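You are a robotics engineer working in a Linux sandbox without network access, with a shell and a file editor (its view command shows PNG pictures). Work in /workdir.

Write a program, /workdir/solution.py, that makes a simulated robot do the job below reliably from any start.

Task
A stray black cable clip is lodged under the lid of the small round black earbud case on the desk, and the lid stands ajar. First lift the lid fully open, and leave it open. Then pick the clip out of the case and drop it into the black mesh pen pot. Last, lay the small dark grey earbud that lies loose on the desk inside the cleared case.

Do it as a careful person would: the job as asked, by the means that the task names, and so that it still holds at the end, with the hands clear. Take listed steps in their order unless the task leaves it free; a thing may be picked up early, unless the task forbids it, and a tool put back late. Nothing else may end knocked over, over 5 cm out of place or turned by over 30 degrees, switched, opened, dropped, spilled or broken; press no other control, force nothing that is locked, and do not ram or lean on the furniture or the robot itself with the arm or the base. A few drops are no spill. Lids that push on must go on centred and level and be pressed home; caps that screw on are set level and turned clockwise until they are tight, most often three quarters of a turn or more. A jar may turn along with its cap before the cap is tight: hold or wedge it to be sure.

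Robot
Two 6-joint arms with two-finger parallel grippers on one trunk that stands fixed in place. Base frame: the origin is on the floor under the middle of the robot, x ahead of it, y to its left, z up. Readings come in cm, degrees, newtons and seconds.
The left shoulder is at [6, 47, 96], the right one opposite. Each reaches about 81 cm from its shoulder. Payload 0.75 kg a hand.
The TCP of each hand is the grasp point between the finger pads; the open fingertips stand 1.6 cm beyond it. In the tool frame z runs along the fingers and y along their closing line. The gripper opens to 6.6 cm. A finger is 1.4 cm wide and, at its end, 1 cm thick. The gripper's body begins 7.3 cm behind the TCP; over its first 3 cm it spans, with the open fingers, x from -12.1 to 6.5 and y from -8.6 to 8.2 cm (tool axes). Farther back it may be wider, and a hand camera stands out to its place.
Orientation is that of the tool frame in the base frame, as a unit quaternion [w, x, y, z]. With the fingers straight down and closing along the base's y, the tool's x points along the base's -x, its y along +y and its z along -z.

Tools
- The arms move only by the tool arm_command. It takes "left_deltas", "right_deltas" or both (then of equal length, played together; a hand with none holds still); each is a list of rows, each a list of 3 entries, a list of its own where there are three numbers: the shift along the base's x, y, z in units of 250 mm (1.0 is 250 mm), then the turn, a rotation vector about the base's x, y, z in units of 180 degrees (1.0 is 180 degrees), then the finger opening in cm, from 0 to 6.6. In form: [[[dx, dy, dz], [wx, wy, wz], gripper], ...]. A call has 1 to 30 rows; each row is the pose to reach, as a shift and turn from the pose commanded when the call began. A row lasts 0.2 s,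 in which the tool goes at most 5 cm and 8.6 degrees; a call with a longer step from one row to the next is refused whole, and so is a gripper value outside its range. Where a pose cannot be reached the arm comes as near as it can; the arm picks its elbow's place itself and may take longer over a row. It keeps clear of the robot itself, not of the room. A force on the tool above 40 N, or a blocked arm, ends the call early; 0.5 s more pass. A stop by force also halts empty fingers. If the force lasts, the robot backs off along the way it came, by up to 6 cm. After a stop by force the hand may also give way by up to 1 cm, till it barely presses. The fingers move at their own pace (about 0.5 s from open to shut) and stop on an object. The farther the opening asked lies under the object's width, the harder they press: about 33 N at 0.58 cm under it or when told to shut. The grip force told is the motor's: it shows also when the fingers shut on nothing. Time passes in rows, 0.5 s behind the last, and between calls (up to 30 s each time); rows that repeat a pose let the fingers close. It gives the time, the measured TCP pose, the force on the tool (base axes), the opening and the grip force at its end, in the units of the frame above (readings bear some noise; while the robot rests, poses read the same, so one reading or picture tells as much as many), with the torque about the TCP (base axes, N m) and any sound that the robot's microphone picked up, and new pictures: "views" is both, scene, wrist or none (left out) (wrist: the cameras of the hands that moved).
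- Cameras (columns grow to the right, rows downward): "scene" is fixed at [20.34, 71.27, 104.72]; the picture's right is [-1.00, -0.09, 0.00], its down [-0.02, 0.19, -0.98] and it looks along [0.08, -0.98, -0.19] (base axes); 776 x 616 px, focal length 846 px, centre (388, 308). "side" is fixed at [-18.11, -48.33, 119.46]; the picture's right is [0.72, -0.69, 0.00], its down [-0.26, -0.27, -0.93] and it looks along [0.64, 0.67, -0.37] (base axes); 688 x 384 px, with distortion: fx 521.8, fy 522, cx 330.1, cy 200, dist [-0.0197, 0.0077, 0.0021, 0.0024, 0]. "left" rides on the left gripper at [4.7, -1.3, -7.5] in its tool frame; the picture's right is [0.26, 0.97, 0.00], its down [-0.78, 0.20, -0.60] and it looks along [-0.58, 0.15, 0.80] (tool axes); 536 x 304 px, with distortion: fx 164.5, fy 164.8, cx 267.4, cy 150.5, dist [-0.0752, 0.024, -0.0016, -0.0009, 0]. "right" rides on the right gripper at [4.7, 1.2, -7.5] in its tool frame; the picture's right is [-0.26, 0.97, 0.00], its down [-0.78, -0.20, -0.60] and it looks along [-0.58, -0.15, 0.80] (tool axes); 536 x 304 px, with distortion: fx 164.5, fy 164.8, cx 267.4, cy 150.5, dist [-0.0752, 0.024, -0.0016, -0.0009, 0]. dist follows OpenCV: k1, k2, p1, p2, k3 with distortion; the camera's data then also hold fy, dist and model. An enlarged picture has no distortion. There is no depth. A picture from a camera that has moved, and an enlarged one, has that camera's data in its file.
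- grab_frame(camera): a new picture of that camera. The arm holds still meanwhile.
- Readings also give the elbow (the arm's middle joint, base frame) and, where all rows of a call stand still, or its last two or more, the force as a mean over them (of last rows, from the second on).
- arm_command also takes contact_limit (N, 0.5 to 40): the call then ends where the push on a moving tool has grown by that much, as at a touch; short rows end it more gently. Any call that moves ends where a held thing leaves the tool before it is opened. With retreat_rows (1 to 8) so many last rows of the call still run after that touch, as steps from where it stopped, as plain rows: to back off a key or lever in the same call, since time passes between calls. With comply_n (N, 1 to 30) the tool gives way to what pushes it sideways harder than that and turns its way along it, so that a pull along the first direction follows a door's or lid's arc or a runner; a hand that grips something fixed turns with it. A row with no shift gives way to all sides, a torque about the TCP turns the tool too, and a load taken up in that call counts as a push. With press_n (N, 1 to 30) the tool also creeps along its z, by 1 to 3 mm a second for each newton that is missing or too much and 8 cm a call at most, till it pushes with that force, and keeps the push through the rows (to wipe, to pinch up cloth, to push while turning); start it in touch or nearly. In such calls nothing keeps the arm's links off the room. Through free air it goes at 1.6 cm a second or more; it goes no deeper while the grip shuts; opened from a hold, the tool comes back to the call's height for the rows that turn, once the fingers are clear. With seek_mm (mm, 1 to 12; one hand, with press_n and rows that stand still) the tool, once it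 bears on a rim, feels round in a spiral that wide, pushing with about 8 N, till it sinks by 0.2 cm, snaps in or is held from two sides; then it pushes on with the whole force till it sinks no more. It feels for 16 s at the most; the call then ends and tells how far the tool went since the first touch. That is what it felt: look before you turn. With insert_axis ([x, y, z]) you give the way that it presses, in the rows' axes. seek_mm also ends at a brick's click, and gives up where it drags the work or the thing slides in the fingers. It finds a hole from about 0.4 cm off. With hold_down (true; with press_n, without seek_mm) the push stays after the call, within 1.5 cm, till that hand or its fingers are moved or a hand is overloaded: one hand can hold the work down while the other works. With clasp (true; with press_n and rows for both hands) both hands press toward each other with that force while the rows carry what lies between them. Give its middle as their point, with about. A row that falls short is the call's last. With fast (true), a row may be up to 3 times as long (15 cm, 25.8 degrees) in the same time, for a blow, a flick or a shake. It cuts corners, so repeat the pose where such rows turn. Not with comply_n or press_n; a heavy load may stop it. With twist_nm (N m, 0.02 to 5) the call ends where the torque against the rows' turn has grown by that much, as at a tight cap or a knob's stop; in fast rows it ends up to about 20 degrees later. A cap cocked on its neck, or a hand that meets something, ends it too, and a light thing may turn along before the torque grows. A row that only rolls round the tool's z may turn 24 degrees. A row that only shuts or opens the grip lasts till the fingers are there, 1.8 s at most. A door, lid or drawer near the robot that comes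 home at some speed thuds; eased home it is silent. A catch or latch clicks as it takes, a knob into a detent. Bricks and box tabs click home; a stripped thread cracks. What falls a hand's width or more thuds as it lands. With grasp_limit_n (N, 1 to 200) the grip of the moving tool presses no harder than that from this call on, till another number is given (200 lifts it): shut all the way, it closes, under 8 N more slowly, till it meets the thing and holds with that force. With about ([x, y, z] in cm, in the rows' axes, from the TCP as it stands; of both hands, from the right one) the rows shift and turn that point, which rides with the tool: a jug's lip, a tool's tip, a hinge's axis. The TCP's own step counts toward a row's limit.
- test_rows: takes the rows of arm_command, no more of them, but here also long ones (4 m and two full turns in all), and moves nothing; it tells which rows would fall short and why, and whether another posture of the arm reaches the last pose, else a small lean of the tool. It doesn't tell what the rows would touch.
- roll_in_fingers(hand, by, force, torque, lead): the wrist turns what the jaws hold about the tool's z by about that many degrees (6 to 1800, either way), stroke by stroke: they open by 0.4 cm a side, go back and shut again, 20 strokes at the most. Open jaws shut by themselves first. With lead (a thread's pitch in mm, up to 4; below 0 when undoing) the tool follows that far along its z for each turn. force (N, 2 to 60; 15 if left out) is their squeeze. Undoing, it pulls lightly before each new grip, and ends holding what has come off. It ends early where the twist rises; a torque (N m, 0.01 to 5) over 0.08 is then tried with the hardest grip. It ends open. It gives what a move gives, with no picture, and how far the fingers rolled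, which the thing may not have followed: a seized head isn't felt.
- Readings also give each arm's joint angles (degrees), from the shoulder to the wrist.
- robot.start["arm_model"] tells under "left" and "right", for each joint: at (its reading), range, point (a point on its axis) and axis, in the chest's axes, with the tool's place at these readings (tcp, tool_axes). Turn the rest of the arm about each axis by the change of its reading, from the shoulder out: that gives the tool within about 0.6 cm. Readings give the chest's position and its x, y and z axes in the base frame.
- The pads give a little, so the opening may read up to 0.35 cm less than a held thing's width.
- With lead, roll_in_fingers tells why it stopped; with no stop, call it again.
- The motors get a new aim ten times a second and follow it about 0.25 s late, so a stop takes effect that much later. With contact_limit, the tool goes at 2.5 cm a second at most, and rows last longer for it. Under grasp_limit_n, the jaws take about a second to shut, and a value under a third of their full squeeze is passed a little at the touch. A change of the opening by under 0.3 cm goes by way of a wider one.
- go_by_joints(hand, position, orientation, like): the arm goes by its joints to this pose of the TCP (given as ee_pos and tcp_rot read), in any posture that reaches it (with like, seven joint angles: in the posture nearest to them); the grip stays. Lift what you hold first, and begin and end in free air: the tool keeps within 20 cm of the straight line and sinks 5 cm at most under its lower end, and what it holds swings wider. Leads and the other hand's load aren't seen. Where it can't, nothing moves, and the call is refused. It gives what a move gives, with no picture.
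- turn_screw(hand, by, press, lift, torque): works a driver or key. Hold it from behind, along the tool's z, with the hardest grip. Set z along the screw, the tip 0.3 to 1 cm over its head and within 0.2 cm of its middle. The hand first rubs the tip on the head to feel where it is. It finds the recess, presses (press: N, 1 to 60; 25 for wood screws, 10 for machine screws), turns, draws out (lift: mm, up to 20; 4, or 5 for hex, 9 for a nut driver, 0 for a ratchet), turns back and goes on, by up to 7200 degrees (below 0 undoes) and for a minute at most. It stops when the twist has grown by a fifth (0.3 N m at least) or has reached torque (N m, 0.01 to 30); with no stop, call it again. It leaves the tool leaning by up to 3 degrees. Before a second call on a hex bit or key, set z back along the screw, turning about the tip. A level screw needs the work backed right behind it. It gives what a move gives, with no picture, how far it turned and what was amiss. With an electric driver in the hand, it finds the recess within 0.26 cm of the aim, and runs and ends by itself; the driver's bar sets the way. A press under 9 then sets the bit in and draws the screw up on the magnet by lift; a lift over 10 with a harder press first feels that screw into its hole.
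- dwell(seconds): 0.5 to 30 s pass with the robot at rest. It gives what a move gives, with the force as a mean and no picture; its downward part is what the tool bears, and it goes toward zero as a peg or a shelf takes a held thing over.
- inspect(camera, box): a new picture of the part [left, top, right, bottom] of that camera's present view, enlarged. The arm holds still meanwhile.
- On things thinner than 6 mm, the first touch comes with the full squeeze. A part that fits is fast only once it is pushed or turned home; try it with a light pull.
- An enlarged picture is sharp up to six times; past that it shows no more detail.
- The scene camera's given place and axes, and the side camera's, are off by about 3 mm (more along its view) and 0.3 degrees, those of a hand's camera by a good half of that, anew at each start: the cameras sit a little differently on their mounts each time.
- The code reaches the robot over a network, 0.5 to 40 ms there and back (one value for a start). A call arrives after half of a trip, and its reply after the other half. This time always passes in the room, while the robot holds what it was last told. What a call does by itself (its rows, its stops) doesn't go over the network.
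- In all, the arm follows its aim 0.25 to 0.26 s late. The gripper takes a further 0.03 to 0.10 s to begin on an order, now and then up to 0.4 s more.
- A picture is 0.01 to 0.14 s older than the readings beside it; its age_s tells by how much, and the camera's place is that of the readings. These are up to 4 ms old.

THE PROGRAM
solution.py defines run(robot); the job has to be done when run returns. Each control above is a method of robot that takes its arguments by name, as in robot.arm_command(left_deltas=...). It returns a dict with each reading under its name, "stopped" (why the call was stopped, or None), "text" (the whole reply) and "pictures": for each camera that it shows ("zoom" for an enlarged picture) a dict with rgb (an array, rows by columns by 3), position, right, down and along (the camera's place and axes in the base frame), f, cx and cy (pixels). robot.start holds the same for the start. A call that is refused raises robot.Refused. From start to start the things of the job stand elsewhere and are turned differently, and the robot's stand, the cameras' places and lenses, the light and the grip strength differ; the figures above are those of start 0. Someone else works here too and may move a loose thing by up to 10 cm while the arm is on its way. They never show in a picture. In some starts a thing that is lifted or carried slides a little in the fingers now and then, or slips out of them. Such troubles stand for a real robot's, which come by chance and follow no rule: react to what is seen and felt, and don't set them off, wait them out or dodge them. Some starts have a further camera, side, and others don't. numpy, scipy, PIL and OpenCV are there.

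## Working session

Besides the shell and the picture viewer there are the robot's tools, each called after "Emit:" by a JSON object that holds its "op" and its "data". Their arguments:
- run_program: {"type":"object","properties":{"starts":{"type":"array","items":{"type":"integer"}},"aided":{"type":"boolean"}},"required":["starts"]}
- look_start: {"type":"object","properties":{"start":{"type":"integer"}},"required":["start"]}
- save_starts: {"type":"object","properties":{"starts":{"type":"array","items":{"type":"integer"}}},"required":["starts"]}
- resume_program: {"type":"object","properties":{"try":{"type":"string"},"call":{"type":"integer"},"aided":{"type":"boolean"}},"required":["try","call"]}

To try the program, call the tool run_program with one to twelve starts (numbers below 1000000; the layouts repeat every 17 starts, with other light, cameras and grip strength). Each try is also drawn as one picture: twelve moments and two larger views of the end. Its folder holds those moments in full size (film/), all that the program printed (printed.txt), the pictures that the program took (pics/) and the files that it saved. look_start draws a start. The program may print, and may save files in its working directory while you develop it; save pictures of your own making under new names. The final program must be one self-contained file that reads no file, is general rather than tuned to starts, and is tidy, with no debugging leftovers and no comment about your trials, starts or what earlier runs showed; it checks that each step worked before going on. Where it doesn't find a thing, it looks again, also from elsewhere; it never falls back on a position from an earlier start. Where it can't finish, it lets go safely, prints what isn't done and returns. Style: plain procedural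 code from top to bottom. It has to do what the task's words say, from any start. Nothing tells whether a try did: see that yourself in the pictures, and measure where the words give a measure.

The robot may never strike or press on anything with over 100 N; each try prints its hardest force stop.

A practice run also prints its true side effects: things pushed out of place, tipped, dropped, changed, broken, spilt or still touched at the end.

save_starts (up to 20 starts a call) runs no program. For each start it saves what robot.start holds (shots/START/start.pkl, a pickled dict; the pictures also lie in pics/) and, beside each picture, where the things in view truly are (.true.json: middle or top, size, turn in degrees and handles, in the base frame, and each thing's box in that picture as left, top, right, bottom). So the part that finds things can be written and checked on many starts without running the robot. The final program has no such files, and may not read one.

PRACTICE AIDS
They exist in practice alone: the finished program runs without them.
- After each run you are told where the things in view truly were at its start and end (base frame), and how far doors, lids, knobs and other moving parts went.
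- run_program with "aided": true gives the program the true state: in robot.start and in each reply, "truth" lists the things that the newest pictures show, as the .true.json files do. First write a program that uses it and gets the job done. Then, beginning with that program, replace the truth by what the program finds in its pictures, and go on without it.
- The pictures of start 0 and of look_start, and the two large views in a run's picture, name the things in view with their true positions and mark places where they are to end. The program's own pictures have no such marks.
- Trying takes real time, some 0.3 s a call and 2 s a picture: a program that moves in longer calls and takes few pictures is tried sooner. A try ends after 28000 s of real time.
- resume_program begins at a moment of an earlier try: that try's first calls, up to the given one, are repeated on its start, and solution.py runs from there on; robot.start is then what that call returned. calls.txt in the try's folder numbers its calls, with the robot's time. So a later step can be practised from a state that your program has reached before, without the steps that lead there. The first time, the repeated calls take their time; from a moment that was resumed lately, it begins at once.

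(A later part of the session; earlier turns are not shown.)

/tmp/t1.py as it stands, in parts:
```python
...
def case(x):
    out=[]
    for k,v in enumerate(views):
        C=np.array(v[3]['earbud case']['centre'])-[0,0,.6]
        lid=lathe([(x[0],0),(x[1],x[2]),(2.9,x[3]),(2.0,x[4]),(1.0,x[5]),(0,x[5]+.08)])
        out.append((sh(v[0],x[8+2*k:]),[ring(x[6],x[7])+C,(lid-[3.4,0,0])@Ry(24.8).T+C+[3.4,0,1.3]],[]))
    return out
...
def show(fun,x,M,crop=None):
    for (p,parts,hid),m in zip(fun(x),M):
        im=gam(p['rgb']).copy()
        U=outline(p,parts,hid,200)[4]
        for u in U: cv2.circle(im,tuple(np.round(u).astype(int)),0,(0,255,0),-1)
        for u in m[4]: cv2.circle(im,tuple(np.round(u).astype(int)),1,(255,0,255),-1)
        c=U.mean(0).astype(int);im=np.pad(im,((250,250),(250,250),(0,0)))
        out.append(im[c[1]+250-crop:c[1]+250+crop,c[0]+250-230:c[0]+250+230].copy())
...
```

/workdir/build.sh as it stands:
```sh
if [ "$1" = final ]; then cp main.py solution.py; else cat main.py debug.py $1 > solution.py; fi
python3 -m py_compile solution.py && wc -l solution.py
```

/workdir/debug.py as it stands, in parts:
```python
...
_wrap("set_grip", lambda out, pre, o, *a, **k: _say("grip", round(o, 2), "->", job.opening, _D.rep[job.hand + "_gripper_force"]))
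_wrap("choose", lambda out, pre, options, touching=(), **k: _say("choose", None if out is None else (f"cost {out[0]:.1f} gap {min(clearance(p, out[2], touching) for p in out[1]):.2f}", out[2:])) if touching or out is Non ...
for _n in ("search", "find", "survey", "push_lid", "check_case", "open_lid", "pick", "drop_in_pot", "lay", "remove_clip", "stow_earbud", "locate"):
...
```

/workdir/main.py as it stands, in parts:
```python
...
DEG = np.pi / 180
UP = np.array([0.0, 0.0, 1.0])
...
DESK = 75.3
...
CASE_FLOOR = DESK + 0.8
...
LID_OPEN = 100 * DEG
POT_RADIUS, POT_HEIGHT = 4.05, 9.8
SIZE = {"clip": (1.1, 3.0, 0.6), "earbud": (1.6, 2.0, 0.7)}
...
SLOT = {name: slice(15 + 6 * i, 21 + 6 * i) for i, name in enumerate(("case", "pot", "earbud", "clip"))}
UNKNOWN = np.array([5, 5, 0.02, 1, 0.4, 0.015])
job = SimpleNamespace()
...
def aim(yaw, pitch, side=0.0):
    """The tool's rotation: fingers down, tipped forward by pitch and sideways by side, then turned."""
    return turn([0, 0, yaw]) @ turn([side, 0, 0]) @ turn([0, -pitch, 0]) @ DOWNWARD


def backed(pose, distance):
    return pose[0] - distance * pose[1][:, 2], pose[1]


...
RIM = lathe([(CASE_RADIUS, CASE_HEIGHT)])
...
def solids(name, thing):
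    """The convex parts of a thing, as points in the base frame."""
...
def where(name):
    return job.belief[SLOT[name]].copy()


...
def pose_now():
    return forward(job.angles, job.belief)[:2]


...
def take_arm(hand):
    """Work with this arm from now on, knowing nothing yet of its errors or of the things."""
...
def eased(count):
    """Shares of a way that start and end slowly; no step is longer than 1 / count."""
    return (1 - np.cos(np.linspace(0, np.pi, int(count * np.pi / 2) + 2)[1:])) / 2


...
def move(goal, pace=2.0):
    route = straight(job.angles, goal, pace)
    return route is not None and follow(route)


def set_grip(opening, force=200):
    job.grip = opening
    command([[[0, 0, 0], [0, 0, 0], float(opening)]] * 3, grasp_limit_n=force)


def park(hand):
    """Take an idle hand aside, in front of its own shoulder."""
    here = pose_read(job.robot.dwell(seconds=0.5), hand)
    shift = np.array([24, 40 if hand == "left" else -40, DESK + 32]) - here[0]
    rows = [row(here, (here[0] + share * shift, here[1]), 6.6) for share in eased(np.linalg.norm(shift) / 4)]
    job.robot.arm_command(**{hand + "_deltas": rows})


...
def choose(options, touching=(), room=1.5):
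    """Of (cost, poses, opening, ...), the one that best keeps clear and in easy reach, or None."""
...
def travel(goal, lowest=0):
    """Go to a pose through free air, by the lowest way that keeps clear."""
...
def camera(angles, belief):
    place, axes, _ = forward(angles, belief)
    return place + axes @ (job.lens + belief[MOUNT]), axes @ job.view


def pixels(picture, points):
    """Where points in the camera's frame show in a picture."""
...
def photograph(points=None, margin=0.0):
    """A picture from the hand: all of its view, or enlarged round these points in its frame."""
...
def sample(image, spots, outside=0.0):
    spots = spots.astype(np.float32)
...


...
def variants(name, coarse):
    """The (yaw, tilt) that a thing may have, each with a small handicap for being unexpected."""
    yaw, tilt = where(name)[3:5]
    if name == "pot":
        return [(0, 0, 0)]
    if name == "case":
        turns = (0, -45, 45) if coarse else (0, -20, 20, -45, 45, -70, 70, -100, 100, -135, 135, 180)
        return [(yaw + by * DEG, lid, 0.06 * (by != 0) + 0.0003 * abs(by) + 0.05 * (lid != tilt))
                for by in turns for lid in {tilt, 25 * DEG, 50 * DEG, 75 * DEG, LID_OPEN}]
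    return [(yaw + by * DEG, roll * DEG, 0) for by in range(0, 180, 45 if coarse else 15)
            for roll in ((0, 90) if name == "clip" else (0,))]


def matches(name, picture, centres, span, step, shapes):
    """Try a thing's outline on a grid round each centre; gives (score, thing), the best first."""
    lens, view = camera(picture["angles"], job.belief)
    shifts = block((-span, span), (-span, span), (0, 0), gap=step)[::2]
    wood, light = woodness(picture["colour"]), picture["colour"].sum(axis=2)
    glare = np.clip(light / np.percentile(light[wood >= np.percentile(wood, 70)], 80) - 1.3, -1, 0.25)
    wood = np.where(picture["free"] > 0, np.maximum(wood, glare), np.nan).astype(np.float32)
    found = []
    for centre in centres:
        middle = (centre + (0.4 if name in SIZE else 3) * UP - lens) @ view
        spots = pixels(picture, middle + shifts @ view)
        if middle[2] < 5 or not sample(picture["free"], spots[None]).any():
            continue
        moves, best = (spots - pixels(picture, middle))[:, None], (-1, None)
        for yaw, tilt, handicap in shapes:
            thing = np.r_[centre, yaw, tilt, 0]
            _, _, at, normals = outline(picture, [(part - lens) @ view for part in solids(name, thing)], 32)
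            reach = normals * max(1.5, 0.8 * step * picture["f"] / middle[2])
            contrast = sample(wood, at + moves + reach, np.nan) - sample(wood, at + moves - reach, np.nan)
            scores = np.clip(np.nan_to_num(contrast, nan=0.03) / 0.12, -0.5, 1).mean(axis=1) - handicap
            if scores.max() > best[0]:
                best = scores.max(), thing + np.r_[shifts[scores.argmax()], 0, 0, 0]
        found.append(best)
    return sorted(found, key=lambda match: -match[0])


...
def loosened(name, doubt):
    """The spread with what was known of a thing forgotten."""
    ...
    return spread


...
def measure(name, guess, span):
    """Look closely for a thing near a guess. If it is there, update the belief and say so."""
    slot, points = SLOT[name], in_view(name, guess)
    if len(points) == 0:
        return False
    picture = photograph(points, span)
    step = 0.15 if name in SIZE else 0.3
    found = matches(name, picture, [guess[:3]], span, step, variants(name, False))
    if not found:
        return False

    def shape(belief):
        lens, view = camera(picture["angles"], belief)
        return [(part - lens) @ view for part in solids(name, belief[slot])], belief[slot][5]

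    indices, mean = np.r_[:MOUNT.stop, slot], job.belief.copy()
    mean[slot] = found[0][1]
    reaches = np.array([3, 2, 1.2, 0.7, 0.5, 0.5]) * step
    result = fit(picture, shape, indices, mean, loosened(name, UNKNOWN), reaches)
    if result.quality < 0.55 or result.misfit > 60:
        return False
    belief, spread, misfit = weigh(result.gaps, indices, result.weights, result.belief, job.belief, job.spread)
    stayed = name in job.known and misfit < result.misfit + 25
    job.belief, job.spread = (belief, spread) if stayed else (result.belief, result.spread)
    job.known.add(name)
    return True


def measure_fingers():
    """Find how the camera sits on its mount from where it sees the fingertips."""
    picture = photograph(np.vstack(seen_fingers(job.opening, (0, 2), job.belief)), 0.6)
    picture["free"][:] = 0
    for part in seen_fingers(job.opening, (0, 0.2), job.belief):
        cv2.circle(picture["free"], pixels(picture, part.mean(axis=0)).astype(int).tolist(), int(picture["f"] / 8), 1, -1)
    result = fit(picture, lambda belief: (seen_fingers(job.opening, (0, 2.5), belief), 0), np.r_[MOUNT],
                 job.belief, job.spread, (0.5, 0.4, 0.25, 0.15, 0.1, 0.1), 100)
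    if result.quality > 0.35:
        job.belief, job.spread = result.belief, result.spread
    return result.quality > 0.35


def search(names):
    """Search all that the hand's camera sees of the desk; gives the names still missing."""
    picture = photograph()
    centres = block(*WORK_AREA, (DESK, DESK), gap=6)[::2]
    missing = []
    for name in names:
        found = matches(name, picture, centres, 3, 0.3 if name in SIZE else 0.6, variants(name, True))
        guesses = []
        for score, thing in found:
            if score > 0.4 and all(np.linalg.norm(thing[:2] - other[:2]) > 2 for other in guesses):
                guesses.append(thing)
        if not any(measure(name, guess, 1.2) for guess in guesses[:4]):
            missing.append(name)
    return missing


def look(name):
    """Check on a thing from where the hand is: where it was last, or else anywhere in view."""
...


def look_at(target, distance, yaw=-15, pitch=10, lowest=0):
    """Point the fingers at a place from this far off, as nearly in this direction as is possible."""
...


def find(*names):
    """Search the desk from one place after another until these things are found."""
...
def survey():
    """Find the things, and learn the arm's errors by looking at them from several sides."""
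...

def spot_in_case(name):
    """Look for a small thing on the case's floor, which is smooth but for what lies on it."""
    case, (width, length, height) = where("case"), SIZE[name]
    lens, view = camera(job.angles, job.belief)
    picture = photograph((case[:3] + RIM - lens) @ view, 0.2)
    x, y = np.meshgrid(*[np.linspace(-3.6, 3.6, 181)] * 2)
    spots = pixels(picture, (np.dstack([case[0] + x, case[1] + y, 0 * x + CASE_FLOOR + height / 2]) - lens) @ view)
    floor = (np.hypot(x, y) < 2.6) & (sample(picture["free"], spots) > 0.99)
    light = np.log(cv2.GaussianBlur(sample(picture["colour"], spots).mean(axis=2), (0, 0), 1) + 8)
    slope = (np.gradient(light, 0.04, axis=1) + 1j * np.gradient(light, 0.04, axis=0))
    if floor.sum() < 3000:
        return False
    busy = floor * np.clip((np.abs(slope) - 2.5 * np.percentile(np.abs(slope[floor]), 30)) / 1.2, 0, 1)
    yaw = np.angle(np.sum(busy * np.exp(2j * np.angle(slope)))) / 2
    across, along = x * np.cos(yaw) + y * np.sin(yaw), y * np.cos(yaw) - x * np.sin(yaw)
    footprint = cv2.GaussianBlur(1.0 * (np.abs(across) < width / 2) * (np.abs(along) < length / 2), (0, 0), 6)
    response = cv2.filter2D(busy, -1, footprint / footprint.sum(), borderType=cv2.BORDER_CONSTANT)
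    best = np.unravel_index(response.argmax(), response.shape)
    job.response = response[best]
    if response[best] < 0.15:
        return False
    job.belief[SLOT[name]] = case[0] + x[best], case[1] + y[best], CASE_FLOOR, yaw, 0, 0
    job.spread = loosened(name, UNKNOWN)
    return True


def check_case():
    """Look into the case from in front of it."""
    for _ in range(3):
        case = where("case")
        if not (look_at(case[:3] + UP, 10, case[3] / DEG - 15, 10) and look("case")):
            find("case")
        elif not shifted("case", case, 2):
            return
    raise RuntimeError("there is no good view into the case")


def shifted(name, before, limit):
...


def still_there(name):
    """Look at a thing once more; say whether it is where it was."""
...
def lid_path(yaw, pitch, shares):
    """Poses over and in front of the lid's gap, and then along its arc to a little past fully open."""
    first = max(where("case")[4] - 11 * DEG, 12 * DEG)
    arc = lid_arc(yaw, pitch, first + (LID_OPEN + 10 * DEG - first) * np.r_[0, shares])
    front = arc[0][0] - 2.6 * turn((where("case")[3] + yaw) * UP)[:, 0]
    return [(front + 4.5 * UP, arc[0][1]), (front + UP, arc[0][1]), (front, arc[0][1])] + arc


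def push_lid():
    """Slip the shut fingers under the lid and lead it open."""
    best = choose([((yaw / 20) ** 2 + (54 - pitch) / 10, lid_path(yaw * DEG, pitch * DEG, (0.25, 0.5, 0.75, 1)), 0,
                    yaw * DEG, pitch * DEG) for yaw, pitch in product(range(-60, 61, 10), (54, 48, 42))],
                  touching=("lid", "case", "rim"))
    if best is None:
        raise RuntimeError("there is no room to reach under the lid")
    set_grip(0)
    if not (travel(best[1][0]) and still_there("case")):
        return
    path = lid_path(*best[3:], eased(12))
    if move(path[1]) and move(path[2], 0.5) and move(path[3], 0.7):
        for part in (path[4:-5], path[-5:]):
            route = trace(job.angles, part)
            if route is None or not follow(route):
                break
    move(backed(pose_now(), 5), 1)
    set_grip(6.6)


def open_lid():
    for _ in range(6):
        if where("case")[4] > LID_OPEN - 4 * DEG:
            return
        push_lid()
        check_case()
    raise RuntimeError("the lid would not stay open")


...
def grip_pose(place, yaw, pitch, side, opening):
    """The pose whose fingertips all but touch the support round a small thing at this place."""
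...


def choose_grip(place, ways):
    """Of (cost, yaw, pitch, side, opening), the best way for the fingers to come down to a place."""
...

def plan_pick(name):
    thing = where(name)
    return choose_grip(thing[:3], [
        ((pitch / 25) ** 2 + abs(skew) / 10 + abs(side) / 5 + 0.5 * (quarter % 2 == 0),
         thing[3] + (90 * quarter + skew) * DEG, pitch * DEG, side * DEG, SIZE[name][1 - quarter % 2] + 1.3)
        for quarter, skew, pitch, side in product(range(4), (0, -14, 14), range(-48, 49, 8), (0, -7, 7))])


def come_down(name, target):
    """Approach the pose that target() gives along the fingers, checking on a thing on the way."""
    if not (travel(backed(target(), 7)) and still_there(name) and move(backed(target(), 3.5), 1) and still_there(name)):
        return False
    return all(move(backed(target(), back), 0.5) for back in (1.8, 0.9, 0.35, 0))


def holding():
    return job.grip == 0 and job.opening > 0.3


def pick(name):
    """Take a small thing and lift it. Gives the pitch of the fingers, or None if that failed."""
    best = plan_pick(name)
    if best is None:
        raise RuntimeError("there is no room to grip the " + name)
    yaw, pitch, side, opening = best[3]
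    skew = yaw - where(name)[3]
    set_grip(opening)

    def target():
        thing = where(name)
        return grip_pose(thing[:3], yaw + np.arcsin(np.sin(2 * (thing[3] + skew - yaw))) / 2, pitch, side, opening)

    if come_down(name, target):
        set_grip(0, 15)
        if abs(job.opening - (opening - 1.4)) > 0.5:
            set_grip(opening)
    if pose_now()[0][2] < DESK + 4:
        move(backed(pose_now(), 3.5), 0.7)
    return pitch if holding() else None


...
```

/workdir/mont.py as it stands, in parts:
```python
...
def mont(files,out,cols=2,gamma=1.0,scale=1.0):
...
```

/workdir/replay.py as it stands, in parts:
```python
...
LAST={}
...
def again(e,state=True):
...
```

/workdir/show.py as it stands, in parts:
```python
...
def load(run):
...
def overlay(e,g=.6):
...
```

View /tmp/a.png

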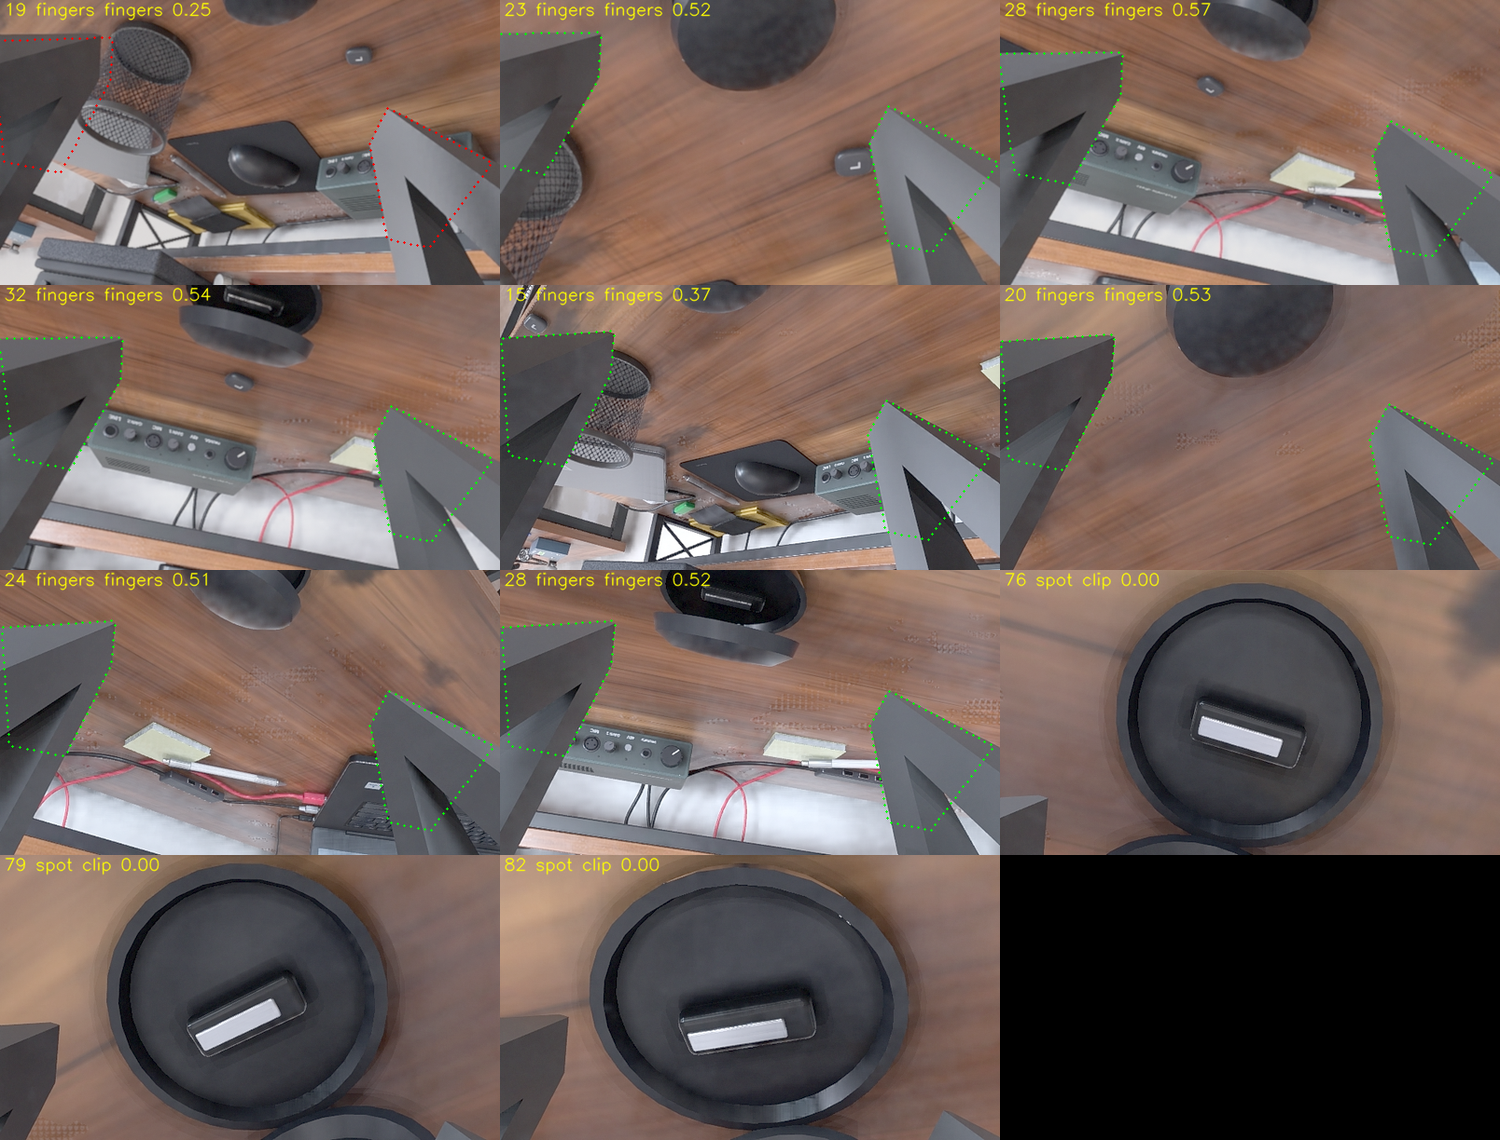

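```bash
cd /workdir; cp main.py main_v1.py; python3 - <<'E'
s=open('main.py').read()
def rep(a,b,n=1):
    global s
    assert s.count(a)==n,(a,s.count(a))
    s=s.replace(a,b)
rep('''            scores = np.clip(np.nan_to_num(contrast, nan=0.03) / 0.12, -0.5, 1).mean(axis=1) - handicap
''','''            scores = np.nansum(np.clip(contrast / 0.12, -0.5, 1) - 0.35, axis=1) / 32 - handicap
''')
rep('''        moves, best = (spots - pixels(picture, middle))[:, None], (-1, None)''','''        moves, best = (spots - pixels(picture, middle))[:, None], (-np.inf, None)''')
rep('''            if score > 0.4 and all(''','''            if score > 0.05 and all(''')
rep('''    picture = photograph(points, span)
''','''    picture = photograph(points, span + 1.5 * (name == "case"))
''')
rep('''    if result.quality > 0.35:
        job.belief, job.spread = result.belief, result.spread
    return result.quality > 0.35
''','''    if result.quality > 0.45:
        job.belief, job.spread = result.belief, result.spread
    return result.quality > 0.45
''')
a=s.index('def spot_in_case(name):');b=s.index('def check_case():')
s=s[:a]+'''def spot_in_case(name):
    """Look for a small thing on the case's floor, which is smooth but for what lies on it."""
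    case, (width, length, height) = where("case"), SIZE[name]
    lens, view = camera(job.angles, job.belief)
    picture = photograph((case[:3] + RIM - lens) @ view, 0.2)
    x, y = np.meshgrid(*[np.linspace(-3.6, 3.6, 181)] * 2)
    points = np.dstack([case[0] + x, case[1] + y, 0 * x + CASE_FLOOR])
    spots = pixels(picture, (points - lens) @ view)
    floor = (np.hypot(x, y) < 2.6) & (sample(picture["free"], spots) > 0.99)
    if floor.sum() < 3000:
        return False
    light = cv2.GaussianBlur(sample(picture["colour"], spots).mean(axis=2), (0, 0), 1)
    slope = (np.gradient(light, 0.04, axis=1) + 1j * np.gradient(light, 0.04, axis=0)) / (np.median(light[floor]) + 8)
    steep = floor * np.maximum(np.abs(slope) - 2.5 * np.percentile(np.abs(slope[floor]), 30), 0)
    yaw = np.angle(np.sum(steep ** 2 * np.exp(2j * np.angle(slope)))) / 2
    across, along = x * np.cos(yaw) + y * np.sin(yaw), y * np.cos(yaw) - x * np.sin(yaw)
    footprint = 1.0 * (np.abs(across) < width / 2 + 0.3) * (np.abs(along) < length / 2 + 0.3)
    response = cv2.filter2D(np.minimum(steep, 1), -1, footprint / footprint.sum(), borderType=cv2.BORDER_CONSTANT)
    best = np.unravel_index(response.argmax(), response.shape)
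    job.response = response[best]
    if response[best] < 0.12:
        return False
    near = np.hypot(x - x[best], y - y[best]) < length / 2 + 0.5
    top = np.average(points[near], axis=0, weights=steep[near] ** 2)
    top += (lens - top) * height / (lens[2] - top[2])
    job.belief[SLOT[name]] = top[0], top[1], CASE_FLOOR, yaw, 0, 0
    job.spread = loosened(name, UNKNOWN)
    return True


'''+s[b:]
rep('''    path = lid_path(*best[3:], eased(12))
    if move(path[1]) and move(path[2], 0.5) and move(path[3], 0.7):
        for part''','''    path = lid_path(*best[3:], eased(12))
    if move(path[1]) and move(path[2], 0.5) and move(path[3], 0.7):
        job.belief[SLOT["case"]][4] = LID_OPEN
        for part''')
rep('LID_OPEN + 10 * DEG - first','LID_OPEN + 8 * DEG - first')
open('main.py','w').write(s)
E
cat > /tmp/x.py <<'E'
import sys;sys.path.insert(0,'.')
from replay import *
ims=[]
L=show.load('008_start0')
for e in L:
    if e['kind']=='spot':
        o=again(e);w=M.where('clip');print(e['n'],o['ok'],M.job.response,w[:2]-M.where('case')[:2],w[3]/M.DEG,M.where('case')[3]/M.DEG)
        ims.append(show.overlay(o))
L=show.load('009_start2')
for e in L:
    if e['kind']=='measure' and e['name']=='case' and e['n']>40:
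        o=again(e);print(e['n'],o['ok'],o['quality'],M.where('case'))
        ims.append(show.overlay(o))
mont(ims[:12],'/tmp/a.png',4,1,.7)
E
python3 < /tmp/x.py
```

```text
76 True 0.69326836 [-0.   -0.15] -1.684696040861264 -1.4106024639725108
79 True 0.71927184 [-0.   -0.25] -1.3974641747040135 -1.376956085015628
82 True 0.663687 [-0.   -0.35] -0.93783609273982 -1.5346749395592751
44 True 0.9863013698630136 [41.15  4.01 75.3  -0.04  1.74 -0.01]
46 False 0.3709677419354839 [40.08  4.34 75.3  -0.02  0.43 -0.02]
48 True 0.6349206349206349 [48.79  3.81 75.3   3.1   1.45  0.  ]
52 False 0.15555555555555556 [48.64  3.65 75.3   3.08  1.45  0.  ]
54 True 0.5555555555555556 [40.9   4.26 75.3   5.97  1.42 -0.  ]
55 False 0.1694915254237288 [48.64  3.65 75.3   3.08  1.45  0.  ]
56 False 0.3125 [48.64  3.65 75.3   3.08  1.45  0.  ]
57 False 0.13924050632911392 [48.64  3.65 75.3   3.08  1.45  0.  ]
59 True 0.6557377049180327 [41.08  4.16 75.3   2.56  0.13 -0.  ]
61 True 0.9464285714285714 [40.59  4.01 75.3   2.63  0.13  0.01]
```

```bash
cd /workdir; python3 - <<'E'
s=open('main.py').read()
def rep(a,b,n=1):
    global s
    assert s.count(a)==n,(a,s.count(a))
    s=s.replace(a,b)
rep('''        turns = (0, -45, 45) if coarse else (0, -20, 20, -45, 45, -70, 70, -100, 100, -135, 135, 180)
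''','''        turns = (0, -45, 45) if coarse else range(-180, 180, 15)
''')
a=s.index('def plan_pick(name):')
s=s[:a]+'''def plan_pick(name):
    """The best grip on a small thing: upright, and square to its longer sides, as far as there is room."""
    thing, ways = where(name), []
    points = solids(name, thing)[0]
    for by in range(0, 360, 15):
        yaw = thing[3] + by * DEG
        width = np.ptp(points @ aim(yaw, 0)[:, 1])
        cost = 2 * abs(np.sin(2 * by * DEG)) + 2 * (width - SIZE[name][0])
        ways += [(cost + (pitch / 25) ** 2 + abs(side) / 5, yaw, pitch * DEG, side * DEG, width + 1.25)
                 for pitch, side in product(range(-48, 49, 8), (0, -7, 7))]
    return choose_grip(thing[:3], ways)


def come_down(target, unmoved):
    """Approach the pose that target() gives along the fingers, checking twice on the way."""
    if not (travel(backed(target(), 7)) and unmoved() and move(backed(target(), 3.5), 1) and unmoved()):
        return False
    return all(move(backed(target(), back), 0.5) for back in (1.8, 0.9, 0.35, 0))


def withdraw():
    if pose_now()[0][2] < DESK + 4:
        move(backed(pose_now(), 3.5), 0.7)


def holding():
    return job.grip == 0 and job.opening > 0.3


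def pick(name):
    """Take a small thing and lift it. Says whether the fingers hold it."""
    best = plan_pick(name)
    if best is None:
        raise RuntimeError("there is no room to grip the " + name)
    yaw, job.pitch, side, opening = best[3]
    skew = yaw - where(name)[3]
    set_grip(opening)

    def target():
        thing = where(name)
        return grip_pose(thing[:3], yaw + np.arcsin(np.sin(2 * (thing[3] + skew - yaw))) / 2, job.pitch, side, opening)

    if come_down(target, lambda: still_there(name)):
        set_grip(0, 15)
        if not 0.3 < job.opening < opening - 0.8:
            set_grip(opening)
    withdraw()
    return holding()


def lay(place, unmoved):
    """Set what the fingers hold down at place(), the way up that it lay, and let go."""
    opening = job.opening + 0.9
    best = choose_grip(place(), [((by / 10) ** 2, yaw * DEG, job.pitch + by * DEG, 0, opening)
                                 for yaw, by in product(range(-180, 180, 15), (0, -8, 8, -16, 16, -24, 24))])
    if best is None:
        raise RuntimeError("there is no room to set the earbud down")
    lift = (0.05 + 0.8 * abs(np.sin(best[3][1] - job.pitch))) * UP
    if come_down(lambda: grip_pose(place() + lift, *best[3]), lambda: holding() and unmoved()) and holding():
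        set_grip(opening)
    withdraw()


def drop_in_pot():
    """Carry the clip into the pot's mouth and let go. Says whether it was let go there."""
    pot = where("pot")
    if not (look_at(pot[:3] + POT_HEIGHT * UP, 10, -30, 10) and holding()):
        return False
    if not look("pot"):
        find("pot")
    if shifted("pot", pot, 2):
        return False
    opening, inward = job.opening + 1, (job.shoulder - pot[:3]) * [1, 1, 0]

    def target(yaw, pitch, depth, near):
        mouth = where("pot")[:3] + (POT_HEIGHT - depth) * UP + near * inward / np.linalg.norm(inward)
        return mouth, aim(yaw * DEG, pitch * DEG)

    best = choose([(abs(way[0] + 30) / 60 + way[1] / 25 + (2 - way[2]) + 1.5 * way[3],
                    [backed(target(*way), back) for back in (6, 3, 0)], opening, way)
                   for way in product(range(-90, 91, 15), range(0, 81, 10), (2, 0.5, -1), (0, 1.3))], ("pot",), 1.2)
    if best is None:
        raise RuntimeError("the pen pot is out of reach")
    let_go = (travel(best[1][0]) and holding() and still_there("pot")
              and move(backed(target(*best[3]), 2), 1) and move(target(*best[3]), 0.7) and holding())
    if let_go:
        set_grip(opening)
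    move(backed(target(*best[3]), 8))
    return let_go and still_there("pot")


def locate(name):
    """Find a small thing that is not in the fingers: in the case, or else on the desk."""
    set_grip(6.6)
    check_case()
    if not spot_in_case(name):
        job.belief[SLOT[name]][2] = DESK
        job.known.discard(name)
        find(name)


def remove_clip():
    for _ in range(10):
        if not holding():
            locate("clip")
            pick("clip")
        if holding() and drop_in_pot():
            set_grip(6.6)
            check_case()
            if not spot_in_case("clip"):
                return
    raise RuntimeError("the clip could not be brought into the pen pot")


def stow_earbud():
    for _ in range(10):
        if holding() or pick("earbud"):
            lay(lambda: np.r_[where("case")[:2], CASE_FLOOR], lambda: still_there("case"))
        if not holding():
            locate("earbud")
            if where("earbud")[2] > DESK + 0.4 and not shifted("earbud", where("case"), 1.2):
                return
    raise RuntimeError("the earbud could not be laid in the case")


def run(robot):
    job.robot = robot
    park("right")
    take_arm("left")
    survey()
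    open_lid()
    remove_clip()
    stow_earbud()
'''
open('main.py','w').write(s)
E
sh build.sh
```

```text
1003 solution.py
```

Emit:
{"op": "run_program", "data": {"starts": [2,5], "aided": true}}

```text
start 2: the program ran to its end; ended at 75 s after 65 calls; force stops 0; side effects: none; picture: runs/010_start2/film.png
truly, at the start (base frame, cm): earbud case lid middle [40.7, 4.5, 78.8], turned to 24.8 degrees (shut 0.0, open 100.0); cable clip middle [40.0, 4.5, 76.4], turned -90.0 degrees; pen pot middle [41.0, -12.1, 80.2], turned -163.0 degrees; left earbud middle [50.8, 5.4, 75.6], turned 160.0 degrees; earbud case well top [40.0, 4.5, 76.1], turned -100.0 degrees; bench side speaker power button middle [57.2, -27.1, 96.8], slid to -0.0 (shut 0.0, open 0.2); earbud case middle [40.0, 4.5, 75.9], turned -90.0 degrees; bench side speaker level knob middle [51.1, -41.2, 97.0], turned to 135.0 degrees (shut 0.0, open 270.0); jack adapter middle [68.9, 17.7, 91.9], turned -40.0 degrees; clear pen middle [57.7, 29.8, 76.3], turned -68.0 degrees; usb adapter middle [68.7, 10.4, 91.8], turned -98.0 degrees; clear pen button middle [60.6, 22.6, 76.8], slid to -0.0 (shut 0.0, open 0.4); sticky note pad middle [59.6, 21.8, 75.7], turned -87.0 degrees; monitor screen middle [72.8, 13.6, 108.2], turned to -0.0 degrees (shut 0.0, open 16.0); grey laptop lid middle [40.7, -40.0, 77.0], turned to -0.0 degrees (shut 0.0, open 105.0); grey laptop middle [40.8, -40.1, 75.9], turned -147.0 degrees
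truly, at the end (base frame, cm): earbud case lid middle [45.3, 4.5, 79.8], turned to 98.5 degrees (shut 0.0, open 100.0); cable clip middle [40.5, 4.4, 76.4], turned -89.0 degrees; pen pot middle [41.0, -12.1, 80.2], turned -163.0 degrees; left earbud middle [50.8, 5.4, 75.6], turned 160.0 degrees; earbud case well top [40.6, 4.3, 76.1], turned -99.0 degrees; earbud case middle [40.6, 4.3, 75.9], turned -89.0 degrees; volume knob middle [64.6, 7.7, 77.8], turned to 0.0 degrees (shut 0.0, open 270.0); mic gain knob middle [64.5, 0.7, 78.0], turned to 0.0 degrees (shut 0.0, open 270.0); phantom power button middle [65.0, 2.7, 77.6], slid to -0.0 (shut 0.0, open 0.2); line gain knob middle [64.4, -3.8, 78.0], turned to 0.0 degrees (shut 0.0, open 270.0); sticky note pad middle [59.6, 21.8, 75.7], turned -87.0 degrees; bench side speaker level knob middle [51.1, -41.2, 97.0], turned to 135.0 degrees (shut 0.0, open 270.0); usb adapter middle [68.7, 10.4, 91.8], turned -98.0 degrees; jack adapter middle [68.9, 17.7, 91.9], turned -40.0 degrees; mouse click button middle [64.8, -13.0, 78.0], slid to -0.0 (shut 0.0, open 0.1); mouse middle [62.8, -15.3, 77.4], turned -66.0 degrees
truly, parts that move: earbud case lid turns from 0 (shut) to 100 (open) degrees: 24.8 at the start, 24.8 to 98.5 on the way, 98.5 at the end; bench side speaker power button slides from 0 (shut) to 2 (open) mm: -0 at the start, -0 to -0 on the way, -0 at the end; bench side speaker level knob turns from 0 (shut) to 270 (open) degrees: 135 at the start, 135 to 135 on the way, 135 at the end; clear pen button slides from 0 (shut) to 4 (open) mm: -0 at the start, -0 to -0 on the way, -0 at the end; monitor screen turns from 0 (shut) to 16 (open) degrees: -0 at the start, -0 to -0 on the way, -0 at the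 end; grey laptop lid turns from 0 (shut) to 105 (open) degrees: -0 at the start, -0 to -0 on the way, -0 at the end; volume knob turns from 0 (shut) to 270 (open) degrees: 0 at the start, 0 to 0 on the way, 0 at the end; monitor dimmer button slides from 0 (shut) to 2 (open) mm: -0 at the start, -0 to -0 on the way, -0 at the end
ve_clip
    pick("clip")
    ~~~~^^^^^^^^
  File "solution.py", line 951, in g
    out = f(*a, **k); after(out, pre, *a, **k); return out
  File "solution.py", line 812, in pick
    best = plan_pick(name)
  File "solution.py", line 791, in plan_pick
    return choose_grip(thing[:3], ways)
  File "solution.py", line 778, in choose_grip
    return choose(options, touching, 1.2)
  File "solution.py", line 951, in g
    out = f(*a, **k); after(out, pre, *a, **k); return out
                      ~~~~~^^^^^^^^^^^^^^^^^^^
TypeError: <lambda>() takes from 3 to 4 positional arguments but 5 were given

start 5: the program ran to its end; ended at 69 s after 43 calls; force stops 0; side effects: none; picture: runs/010_start5/film.png
truly, at the start (base frame, cm): earbud case lid middle [45.7, 20.3, 78.8], turned to 24.8 degrees (shut 0.0, open 100.0); cable clip middle [45.0, 20.3, 76.4], turned -90.0 degrees; pen pot middle [41.7, -11.3, 80.2], turned 36.0 degrees; left earbud middle [42.1, 5.1, 75.6], turned -49.0 degrees; earbud case well top [45.0, 20.3, 76.1], turned -100.0 degrees; earbud case middle [45.0, 20.3, 75.9], turned -90.0 degrees; bench side speaker power button middle [62.2, -27.1, 96.8], slid to -0.0 (shut 0.0, open 0.2); laptop second ctrl key middle [52.8, 46.9, 76.6], slid to -0.0 (shut 0.0, open 0.1); laptop fn key middle [50.6, 49.4, 76.6], slid to -0.0 (shut 0.0, open 0.1); laptop second alt key middle [48.7, 51.5, 76.6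], slid to -0.0 (shut 0.0, open 0.1); laptop second shift key middle [53.7, 48.7, 76.6], slid to -0.0 (shut 0.0, open 0.1); laptop slash key middle [51.4, 51.3, 76.6], slid to -0.0 (shut 0.0, open 0.1); red video plug middle [59.6, 42.2, 76.0], turned 42.0 degrees; laptop full stop key middle [50.1, 52.7, 76.6], slid to -0.0 (shut 0.0, open 0.1); laptop enter key middle [55.4, 49.6, 76.6], slid to -0.0 (shut 0.0, open 0.1); laptop quote key middle [53.4, 51.9, 76.6], slid to -0.0 (shut 0.0, open 0.1)
truly, at the end (base frame, cm): earbud case lid middle [50.4, 20.1, 79.9], turned to 96.5 degrees (shut 0.0, open 100.0); cable clip middle [45.7, 20.2, 76.4], turned -91.0 degrees; pen pot middle [41.7, -11.3, 80.2], turned 36.0 degrees; left earbud middle [42.1, 5.1, 75.6], turned -49.0 degrees; earbud case well top [45.8, 20.2, 76.1], turned -101.0 degrees; earbud case middle [45.8, 20.2, 75.9], turned -91.0 degrees; clear pen middle [62.7, 29.8, 76.3], turned -68.0 degrees; sticky note pad middle [64.6, 21.8, 75.7], turned -87.0 degrees; red video plug middle [59.6, 42.2, 76.0], turned 42.0 degrees; laptop second ctrl key middle [52.8, 46.9, 76.6], slid to -0.0 (shut 0.0, open 0.1); jack adapter middle [73.9, 17.7, 91.9], turned -40.0 degrees; volume knob middle [69.6, 7.7, 77.8], turned to 0.0 degrees (shut 0.0, open 270.0); usb adapter middle [73.7, 10.4, 91.8], turned -98.0 degrees; laptop fn key middle [50.6, 49.4, 76.6], slid to -0.0 (shut 0.0, open 0.1); laptop second shift key middle [53.7, 48.7, 76.6], slid to -0.0 (shut 0.0, open 0.1); usb hub middle [72.0, 31.1, 75.9], turned -93.0 degrees
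truly, parts that move: earbud case lid turns from 0 (shut) to 100 (open) degrees: 24.8 at the start, 24.8 to 96.5 on the way, 96.5 at the end; bench side speaker power button slides from 0 (shut) to 2 (open) mm: -0 at the start, -0 to -0 on the way, -0 at the end; laptop second ctrl key slides from 0 (shut) to 1 (open) mm: -0 at the start, -0 to -0 on the way, -0 at the end; laptop fn key slides from 0 (shut) to 1 (open) mm: -0 at the start, -0 to -0 on the way, -0 at the end; laptop second alt key slides from 0 (shut) to 1 (open) mm: -0 at the start, -0 to -0 on the way, -0 at the end; laptop second shift key slides from 0 (shut) to 1 (open) mm: -0 at the start, -0 to -0 on the way, -0 at the end; laptop slash key slides from 0 (shut) to 1 (open) mm: -0 at the start, -0 to -0 on the way, -0 at the end; laptop full stop key slides from 0 (shut) to 1 (open) mm: -0 at the start, -0 to -0 on the way, -0 at the end
ve_clip
    pick("clip")
    ~~~~^^^^^^^^
  File "solution.py", line 951, in g
    out = f(*a, **k); after(out, pre, *a, **k); return out
  File "solution.py", line 812, in pick
    best = plan_pick(name)
  File "solution.py", line 791, in plan_pick
    return choose_grip(thing[:3], ways)
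  File "solution.py", line 778, in choose_grip
    return choose(options, touching, 1.2)
  File "solution.py", line 951, in g
    out = f(*a, **k); after(out, pre, *a, **k); return out
                      ~~~~~^^^^^^^^^^^^^^^^^^^
TypeError: <lambda>() takes from 3 to 4 positional arguments but 5 were given
```

```bash
cd /workdir; sed -i 's/lambda out, pre, options, touching=(), \*\*k:/lambda out, pre, options, touching=(), *a, **k:/' debug.py; grep STATE runs/008_start0/log.txt | cut -c1-150 | tail -22; grep -v "^ " runs/010_start5/log.txt | cut -c1-220 | sed -n '/== open_lid/,$p'|head -30; grep -n "TRUTH\|== \|fingers" runs/010_start2/log.txt | cut -c1-150
```

```text
[ 44   53.6] STATE corner [-5.81 -0.04  1.16] r 5.92 ang 11.3 lid 24.8 case [38.1, 10.0, 75.9] -90.0 0
[ 45   54.3] STATE corner [-5.57 -0.01  1.21] r 5.7 ang 12.3 lid 24.8 case [38.1, 10.0, 75.9] -90.0 0
[ 47   55.3] STATE corner [-5.41  0.16  1.64] r 5.66 ang 16.8 lid 25.6 case [38.1, 10.0, 75.9] -90.0 0
[ 48   56.2] STATE corner [-5.4   0.08  2.05] r 5.78 ang 20.8 lid 28.7 case [38.1, 10.0, 75.9] -90.0 0
[ 49   57.3] STATE corner [-4.89 -0.03  2.93] r 5.7 ang 30.9 lid 36.5 case [38.1, 10.0, 75.9] -89.0 0
[ 50   58.0] STATE corner [-4.74 -0.    2.99] r 5.6 ang 32.3 lid 37.8 case [38.1, 10.0, 75.9] -89.0 0
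[ 51   59.0] STATE corner [-4.53 -0.    3.42] r 5.67 ang 37.1 lid 41.9 case [38.1, 10.0, 75.9] -89.0 0
[ 53   59.9] STATE corner [-4.22  0.03  3.93] r 5.77 ang 43.0 lid 47.2 case [38.1, 10.0, 75.9] -89.0 0
[ 54   60.9] STATE corner [-3.73 -0.22  4.31] r 5.7 ang 49.2 lid 52.4 case [38.1, 9.9, 75.9] -89.0 0
[ 55   61.8] STATE corner [-3.58  0.21  4.4 ] r 5.67 ang 50.9 lid 55.0 case [38.1, 9.9, 75.9] -89.0 0
[ 56   62.9] STATE corner [-2.96 -0.1   4.77] r 5.62 ang 58.2 lid 60.7 case [38.1, 9.9, 75.9] -89.0 0
[ 57   63.9] STATE corner [-2.55 -0.04  5.29] r 5.87 ang 64.3 lid 67.1 case [38.1, 9.9, 75.9] -89.0 0
[ 59   64.8] STATE corner [-2.12  0.09  5.32] r 5.73 ang 68.2 lid 69.8 case [38.1, 9.9, 75.9] -89.0 0
[ 60   65.8] STATE corner [-1.71 -0.12  5.59] r 5.85 ang 73.0 lid 74.5 case [38.1, 9.9, 75.9] -89.0 0
[ 61   66.7] STATE corner [-1.09 -0.26  5.74] r 5.85 ang 79.3 lid 80.3 case [38.1, 9.9, 75.9] -89.0 0
[ 62   67.6] STATE corner [-0.72  0.21  5.61] r 5.66 ang 82.7 lid 83.5 case [38.1, 9.9, 75.9] -89.0 0
[ 63   68.6] STATE corner [-0.23  0.02  5.8 ] r 5.8 ang 87.7 lid 87.2 case [38.2, 9.9, 76.0] -90.0 1
[ 65   69.5] STATE corner [ 0.35 -0.04  5.68] r 5.69 ang 93.6 lid 89.7 case [38.4, 9.9, 75.9] -92.0 0
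[ 66   70.5] STATE corner [0.68 0.09 5.64] r 5.68 ang 96.9 lid 91.9 case [38.4, 9.9, 75.9] -91.0 0
[ 67   71.4] STATE corner [ 1.27 -0.07  5.62] r 5.76 ang 102.7 lid 96.4 case [38.5, 9.9, 75.9] -92.0 0
[ 69   72.5] STATE corner [1.8  0.01 5.34] r 5.63 ang 108.7 lid 100.0 case [38.5, 9.9, 75.9] -92.0 0
[ 70   75.0] STATE corner [-2.74  0.11  8.79] r 9.21 ang 72.7 lid 100.0 case [38.6, 9.9, 75.9] -92.0 0
[ 26   38.2] == open_lid
[ 26   38.2] == push_lid
[ 26   38.2] choose ('cost 0.0 gap 1.84', (0, 0.0, 0.9424777960769379))
[ 27   40.9] grip 0 -> 0.0 17.5
[ 28   43.2] travel True to [40.28 20.2  82.06] miss [-0.12 -0.01 -0.14] rot 0.5 F [3.6, -1.6, 5.3] open 0.0 stretch 31.3 q [ 56.  22. 129. -98.  43. 146.]
[ 29   43.2] measure case OK score 0.94 q 0.85 misfit 15/18 [45.23 20.21 75.3  -0.35 25.07 -0.03] err [ 0.23 -0.09] yaw 0.0 lid 24.8 off [ 0.43  0.69 -0.51 -2.25 -0.77 -1.26] sh [-0.41 -0.28 -0.35]
[ 30   45.2] move True to [40.19 20.24 78.57] miss [-0.14  0.1   0.13] rot 0.4 F [-4.2, 8.3, 7.1] open 0.0 stretch 31.6
[ 31   46.7] move True to [40.19 20.24 77.57] miss [-0.04 -0.02 -0.09] rot 0.4 F [-5.7, 7.5, 6.3] open 0.0 stretch 31.9
[ 32   48.7] move True to [42.79 20.23 77.57] miss [ 0.03 -0.02 -0.12] rot 0.3 F [-6.9, 6.7, 6.4] open 0.0 stretch 33.5
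[ 34   54.0]    TRUTH moved cable clip [45.2, 20.3, 76.4] -> [45.7, 20.2, 76.4] yaw -91.0 -91.0 tilt 0
[ 34   54.0]    TRUTH moved earbud case [45.2, 20.3, 75.9] -> [45.8, 20.2, 75.9] yaw -91.0 -91.0 tilt 0
[ 35   56.4] move True to [46.09 20.26 84.55] miss [ 0.08  0.03 -0.08] rot 0.6 F [9.5, -7.7, -8.6] open 0.0 stretch 35.0
[ 36   57.9] grip 6.6 -> 6.62 0.0
[ 36   57.9] -- push_lid -> None
[ 36   57.9] == check_case
[ 38   65.2] travel True to [43.55 20.66 86.15] miss [-0.    0.17 -0.  ] rot 0.4 F [13.3, -10.5, -3.1] open 6.62 stretch 43.8 q [35. 20. 98. -2. 53. 24.]
[ 39   65.2] measure case OK score 0.49 q 0.97 misfit 5/33 [46.33 19.97 75.3  -1.05 96.56 -0.01] err [ 0.53 -0.23] yaw -1.0 lid 96.5 off [ 0.42  0.53 -0.59 -2.35 -0.77 -1.22] sh [-0.42 -0.27 -0.28]
[ 39   65.2] -- check_case -> None
[ 39   65.2] -- open_lid -> None
[ 39   65.2] == remove_clip
[ 39   65.2] == locate clip
[ 40   67.0] grip 6.6 -> 6.62 0.0
[ 40   67.0] == check_case
[ 41   68.4] travel True to [44.65 20.42 86.15] miss [ 0.18 -0.07  0.22] rot 0.5 F [-13.5, 7.4, -0.6] open 6.62 stretch 44.9 q [35. 22. 95. -1. 54. 24.]
[ 42   68.4] measure case OK score 1.18 q 0.98 misfit 4/4 [46.35 20.   75.3  -1.12 96.68 -0.01] err [ 0.55 -0.2 ] yaw -1.0 lid 96.5 off [ 0.38  0.54 -0.61 -2.43 -0.77 -1.27] sh [-0.43 -0.26 -0.28]
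[ 42   68.4] -- check_case -> None
[ 43   68.4] spot clip True 0.70 [46.36 19.86 76.1 ] -1 err [ 0.66 -0.34] yaw -91.0
[ 43   68.4] -- locate -> None
[ 43   68.4] == pick clip
[ 43   68.4] Traceback (most recent call last):
1:[  3    4.8] == survey
2:[  3    4.8] == find pot case earbud
3:[  3    4.8] == search ('pot', 'case', 'earbud')
15:[ 12   12.2] == search ['pot', 'earbud']
23:[ 18   16.8] == search ['pot']
30:[ 24   21.9] == search ['pot']
37:[ 28   25.8] == search ['pot']
45:[ 35   30.9] fingers False q 0.24 [-0.38  0.04  0.01]
50:[ 39   35.7] fingers True q 0.55 [-0.75  0.32  0.28]
55:[ 44   42.7] fingers True q 0.55 [-0.76  0.32  0.28]
60:[ 49   46.4] fingers True q 0.54 [-0.76  0.32  0.28]
62:[ 49   46.4] == open_lid
63:[ 49   46.4] == push_lid
71:[ 57   62.7]    TRUTH moved cable clip [40.1, 4.4, 76.4] -> [40.5, 4.4, 76.4] yaw -90.0 -89.0 tilt 0
72:[ 57   62.7]    TRUTH moved earbud case [40.1, 4.4, 76.0] -> [40.5, 4.3, 75.9] yaw -90.0 -89.0 tilt 0
76:[ 59   66.6] == check_case
81:[ 61   71.4] == remove_clip
82:[ 61   71.4] == locate clip
84:[ 62   73.1] == check_case
90:[ 65   74.5] == pick clip
```

```bash
cd /workdir; sed -i 's/LID_OPEN + 8 \* DEG - first/LID_OPEN + 15 * DEG - first/; s/> LID_OPEN - 4 \* DEG:/> LID_OPEN - 2.5 * DEG:/' main.py; sh build.sh; grep "measure pot" runs/010_start2/log.txt runs/010_start5/log.txt | cut -c1-160; python3 show.py 009_start2,010_start2,010_start5 "name=='pot'"
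```

```text
1003 solution.py
runs/010_start2/log.txt:[  5    4.8] measure pot no score 0.29 q 0.48 misfit 8/8 at [ 38.14 -13.3 ]
runs/010_start2/log.txt:[  5    4.8] measure pot out of view
runs/010_start2/log.txt:[  6    4.8] measure pot no score 0.03 q 0.12 misfit 9/9 at [45.49 37.7 ]
runs/010_start2/log.txt:[  6    4.8] measure pot out of view
runs/010_start2/log.txt:[ 14   12.2] measure pot no score -0.03 q 0.20 misfit 11/11 at [67.   -7.64]
runs/010_start2/log.txt:[ 15   12.2] measure pot no score 0.03 q 0.23 misfit 19/19 at [67.    2.61]
runs/010_start2/log.txt:[ 15   12.2] measure pot out of view
runs/010_start2/log.txt:[ 16   12.2] measure pot no score 0.24 q 0.54 misfit 14/14 at [ 38.43 -13.3 ]
runs/010_start2/log.txt:[ 20   16.8] measure pot no score 0.03 q 0.15 misfit 9/9 at [ 56.38 -11.67]
runs/010_start2/log.txt:[ 21   16.8] measure pot no score 0.04 q 0.25 misfit 11/11 at [67.   3.7]
runs/010_start2/log.txt:[ 22   16.8] measure pot no score -0.07 q 0.16 misfit 3/3 at [66.45 28.  ]
runs/010_start2/log.txt:[ 23   16.8] measure pot no score -0.03 q 0.06 misfit 5/5 at [65.91 -3.06]
runs/010_start2/log.txt:[ 25   21.9] measure pot out of view
runs/010_start2/log.txt:[ 26   21.9] measure pot no score 0.01 q 0.22 misfit 9/9 at [67.   -9.27]
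runs/010_start2/log.txt:[ 26   21.9] measure pot out of view
runs/010_start2/log.txt:[ 27   21.9] measure pot no score 0.01 q 0.22 misfit 9/9 at [67.   -6.33]
runs/010_start2/log.txt:[ 30   25.8] measure pot OK score 0.32 q 0.58 misfit 14/871400 [ 40.03 -12.28  75.3   -3.95   0.     0.  ] err [-0.97 -0.18] off [-0.11 
runs/010_start2/log.txt:[ 33   30.9] measure pot no score 0.73 q 0.48 misfit 20/20 at [ 39.97 -12.47]
runs/010_start2/log.txt:[ 37   35.7] measure pot out of view
runs/010_start2/log.txt:[ 42   42.7] measure pot no score 0.10 q 0.29 misfit 7/7 at [ 40.62 -12.28]
runs/010_start2/log.txt:[ 47   46.4] measure pot OK score 0.34 q 0.71 misfit 10/11 [ 40.76 -12.39  75.3   -4.7    0.     0.01] err [-0.24 -0.29] off [ 0.28  0.1
runs/010_start5/log.txt:[  4    5.7] measure pot out of view
runs/010_start5/log.txt:[  5    5.7] measure pot no score -0.12 q 0.14 misfit 6/6 at [46.04 39.  ]
runs/010_start5/log.txt:[  6    5.7] measure pot no score -0.07 q 0.22 misfit 2/2 at [44.95 18.52]
runs/010_start5/log.txt:[  6    5.7] measure pot out of view
runs/010_start5/log.txt:[ 11   14.3] measure pot OK score 0.49 q 0.78 misfit 13/34668754 [ 41.88 -10.75  75.3   -1.13   0.     0.  ] err [0.18 0.55] off [ 0.18 
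runs/010_start5/log.txt:[ 13   20.6] measure pot out of view
runs/010_start5/log.txt:[ 17   25.5] measure pot out of view
runs/010_start5/log.txt:[ 21   33.9] measure pot out of view
runs/010_start5/log.txt:[ 24   38.2] measure pot out of view
22
```

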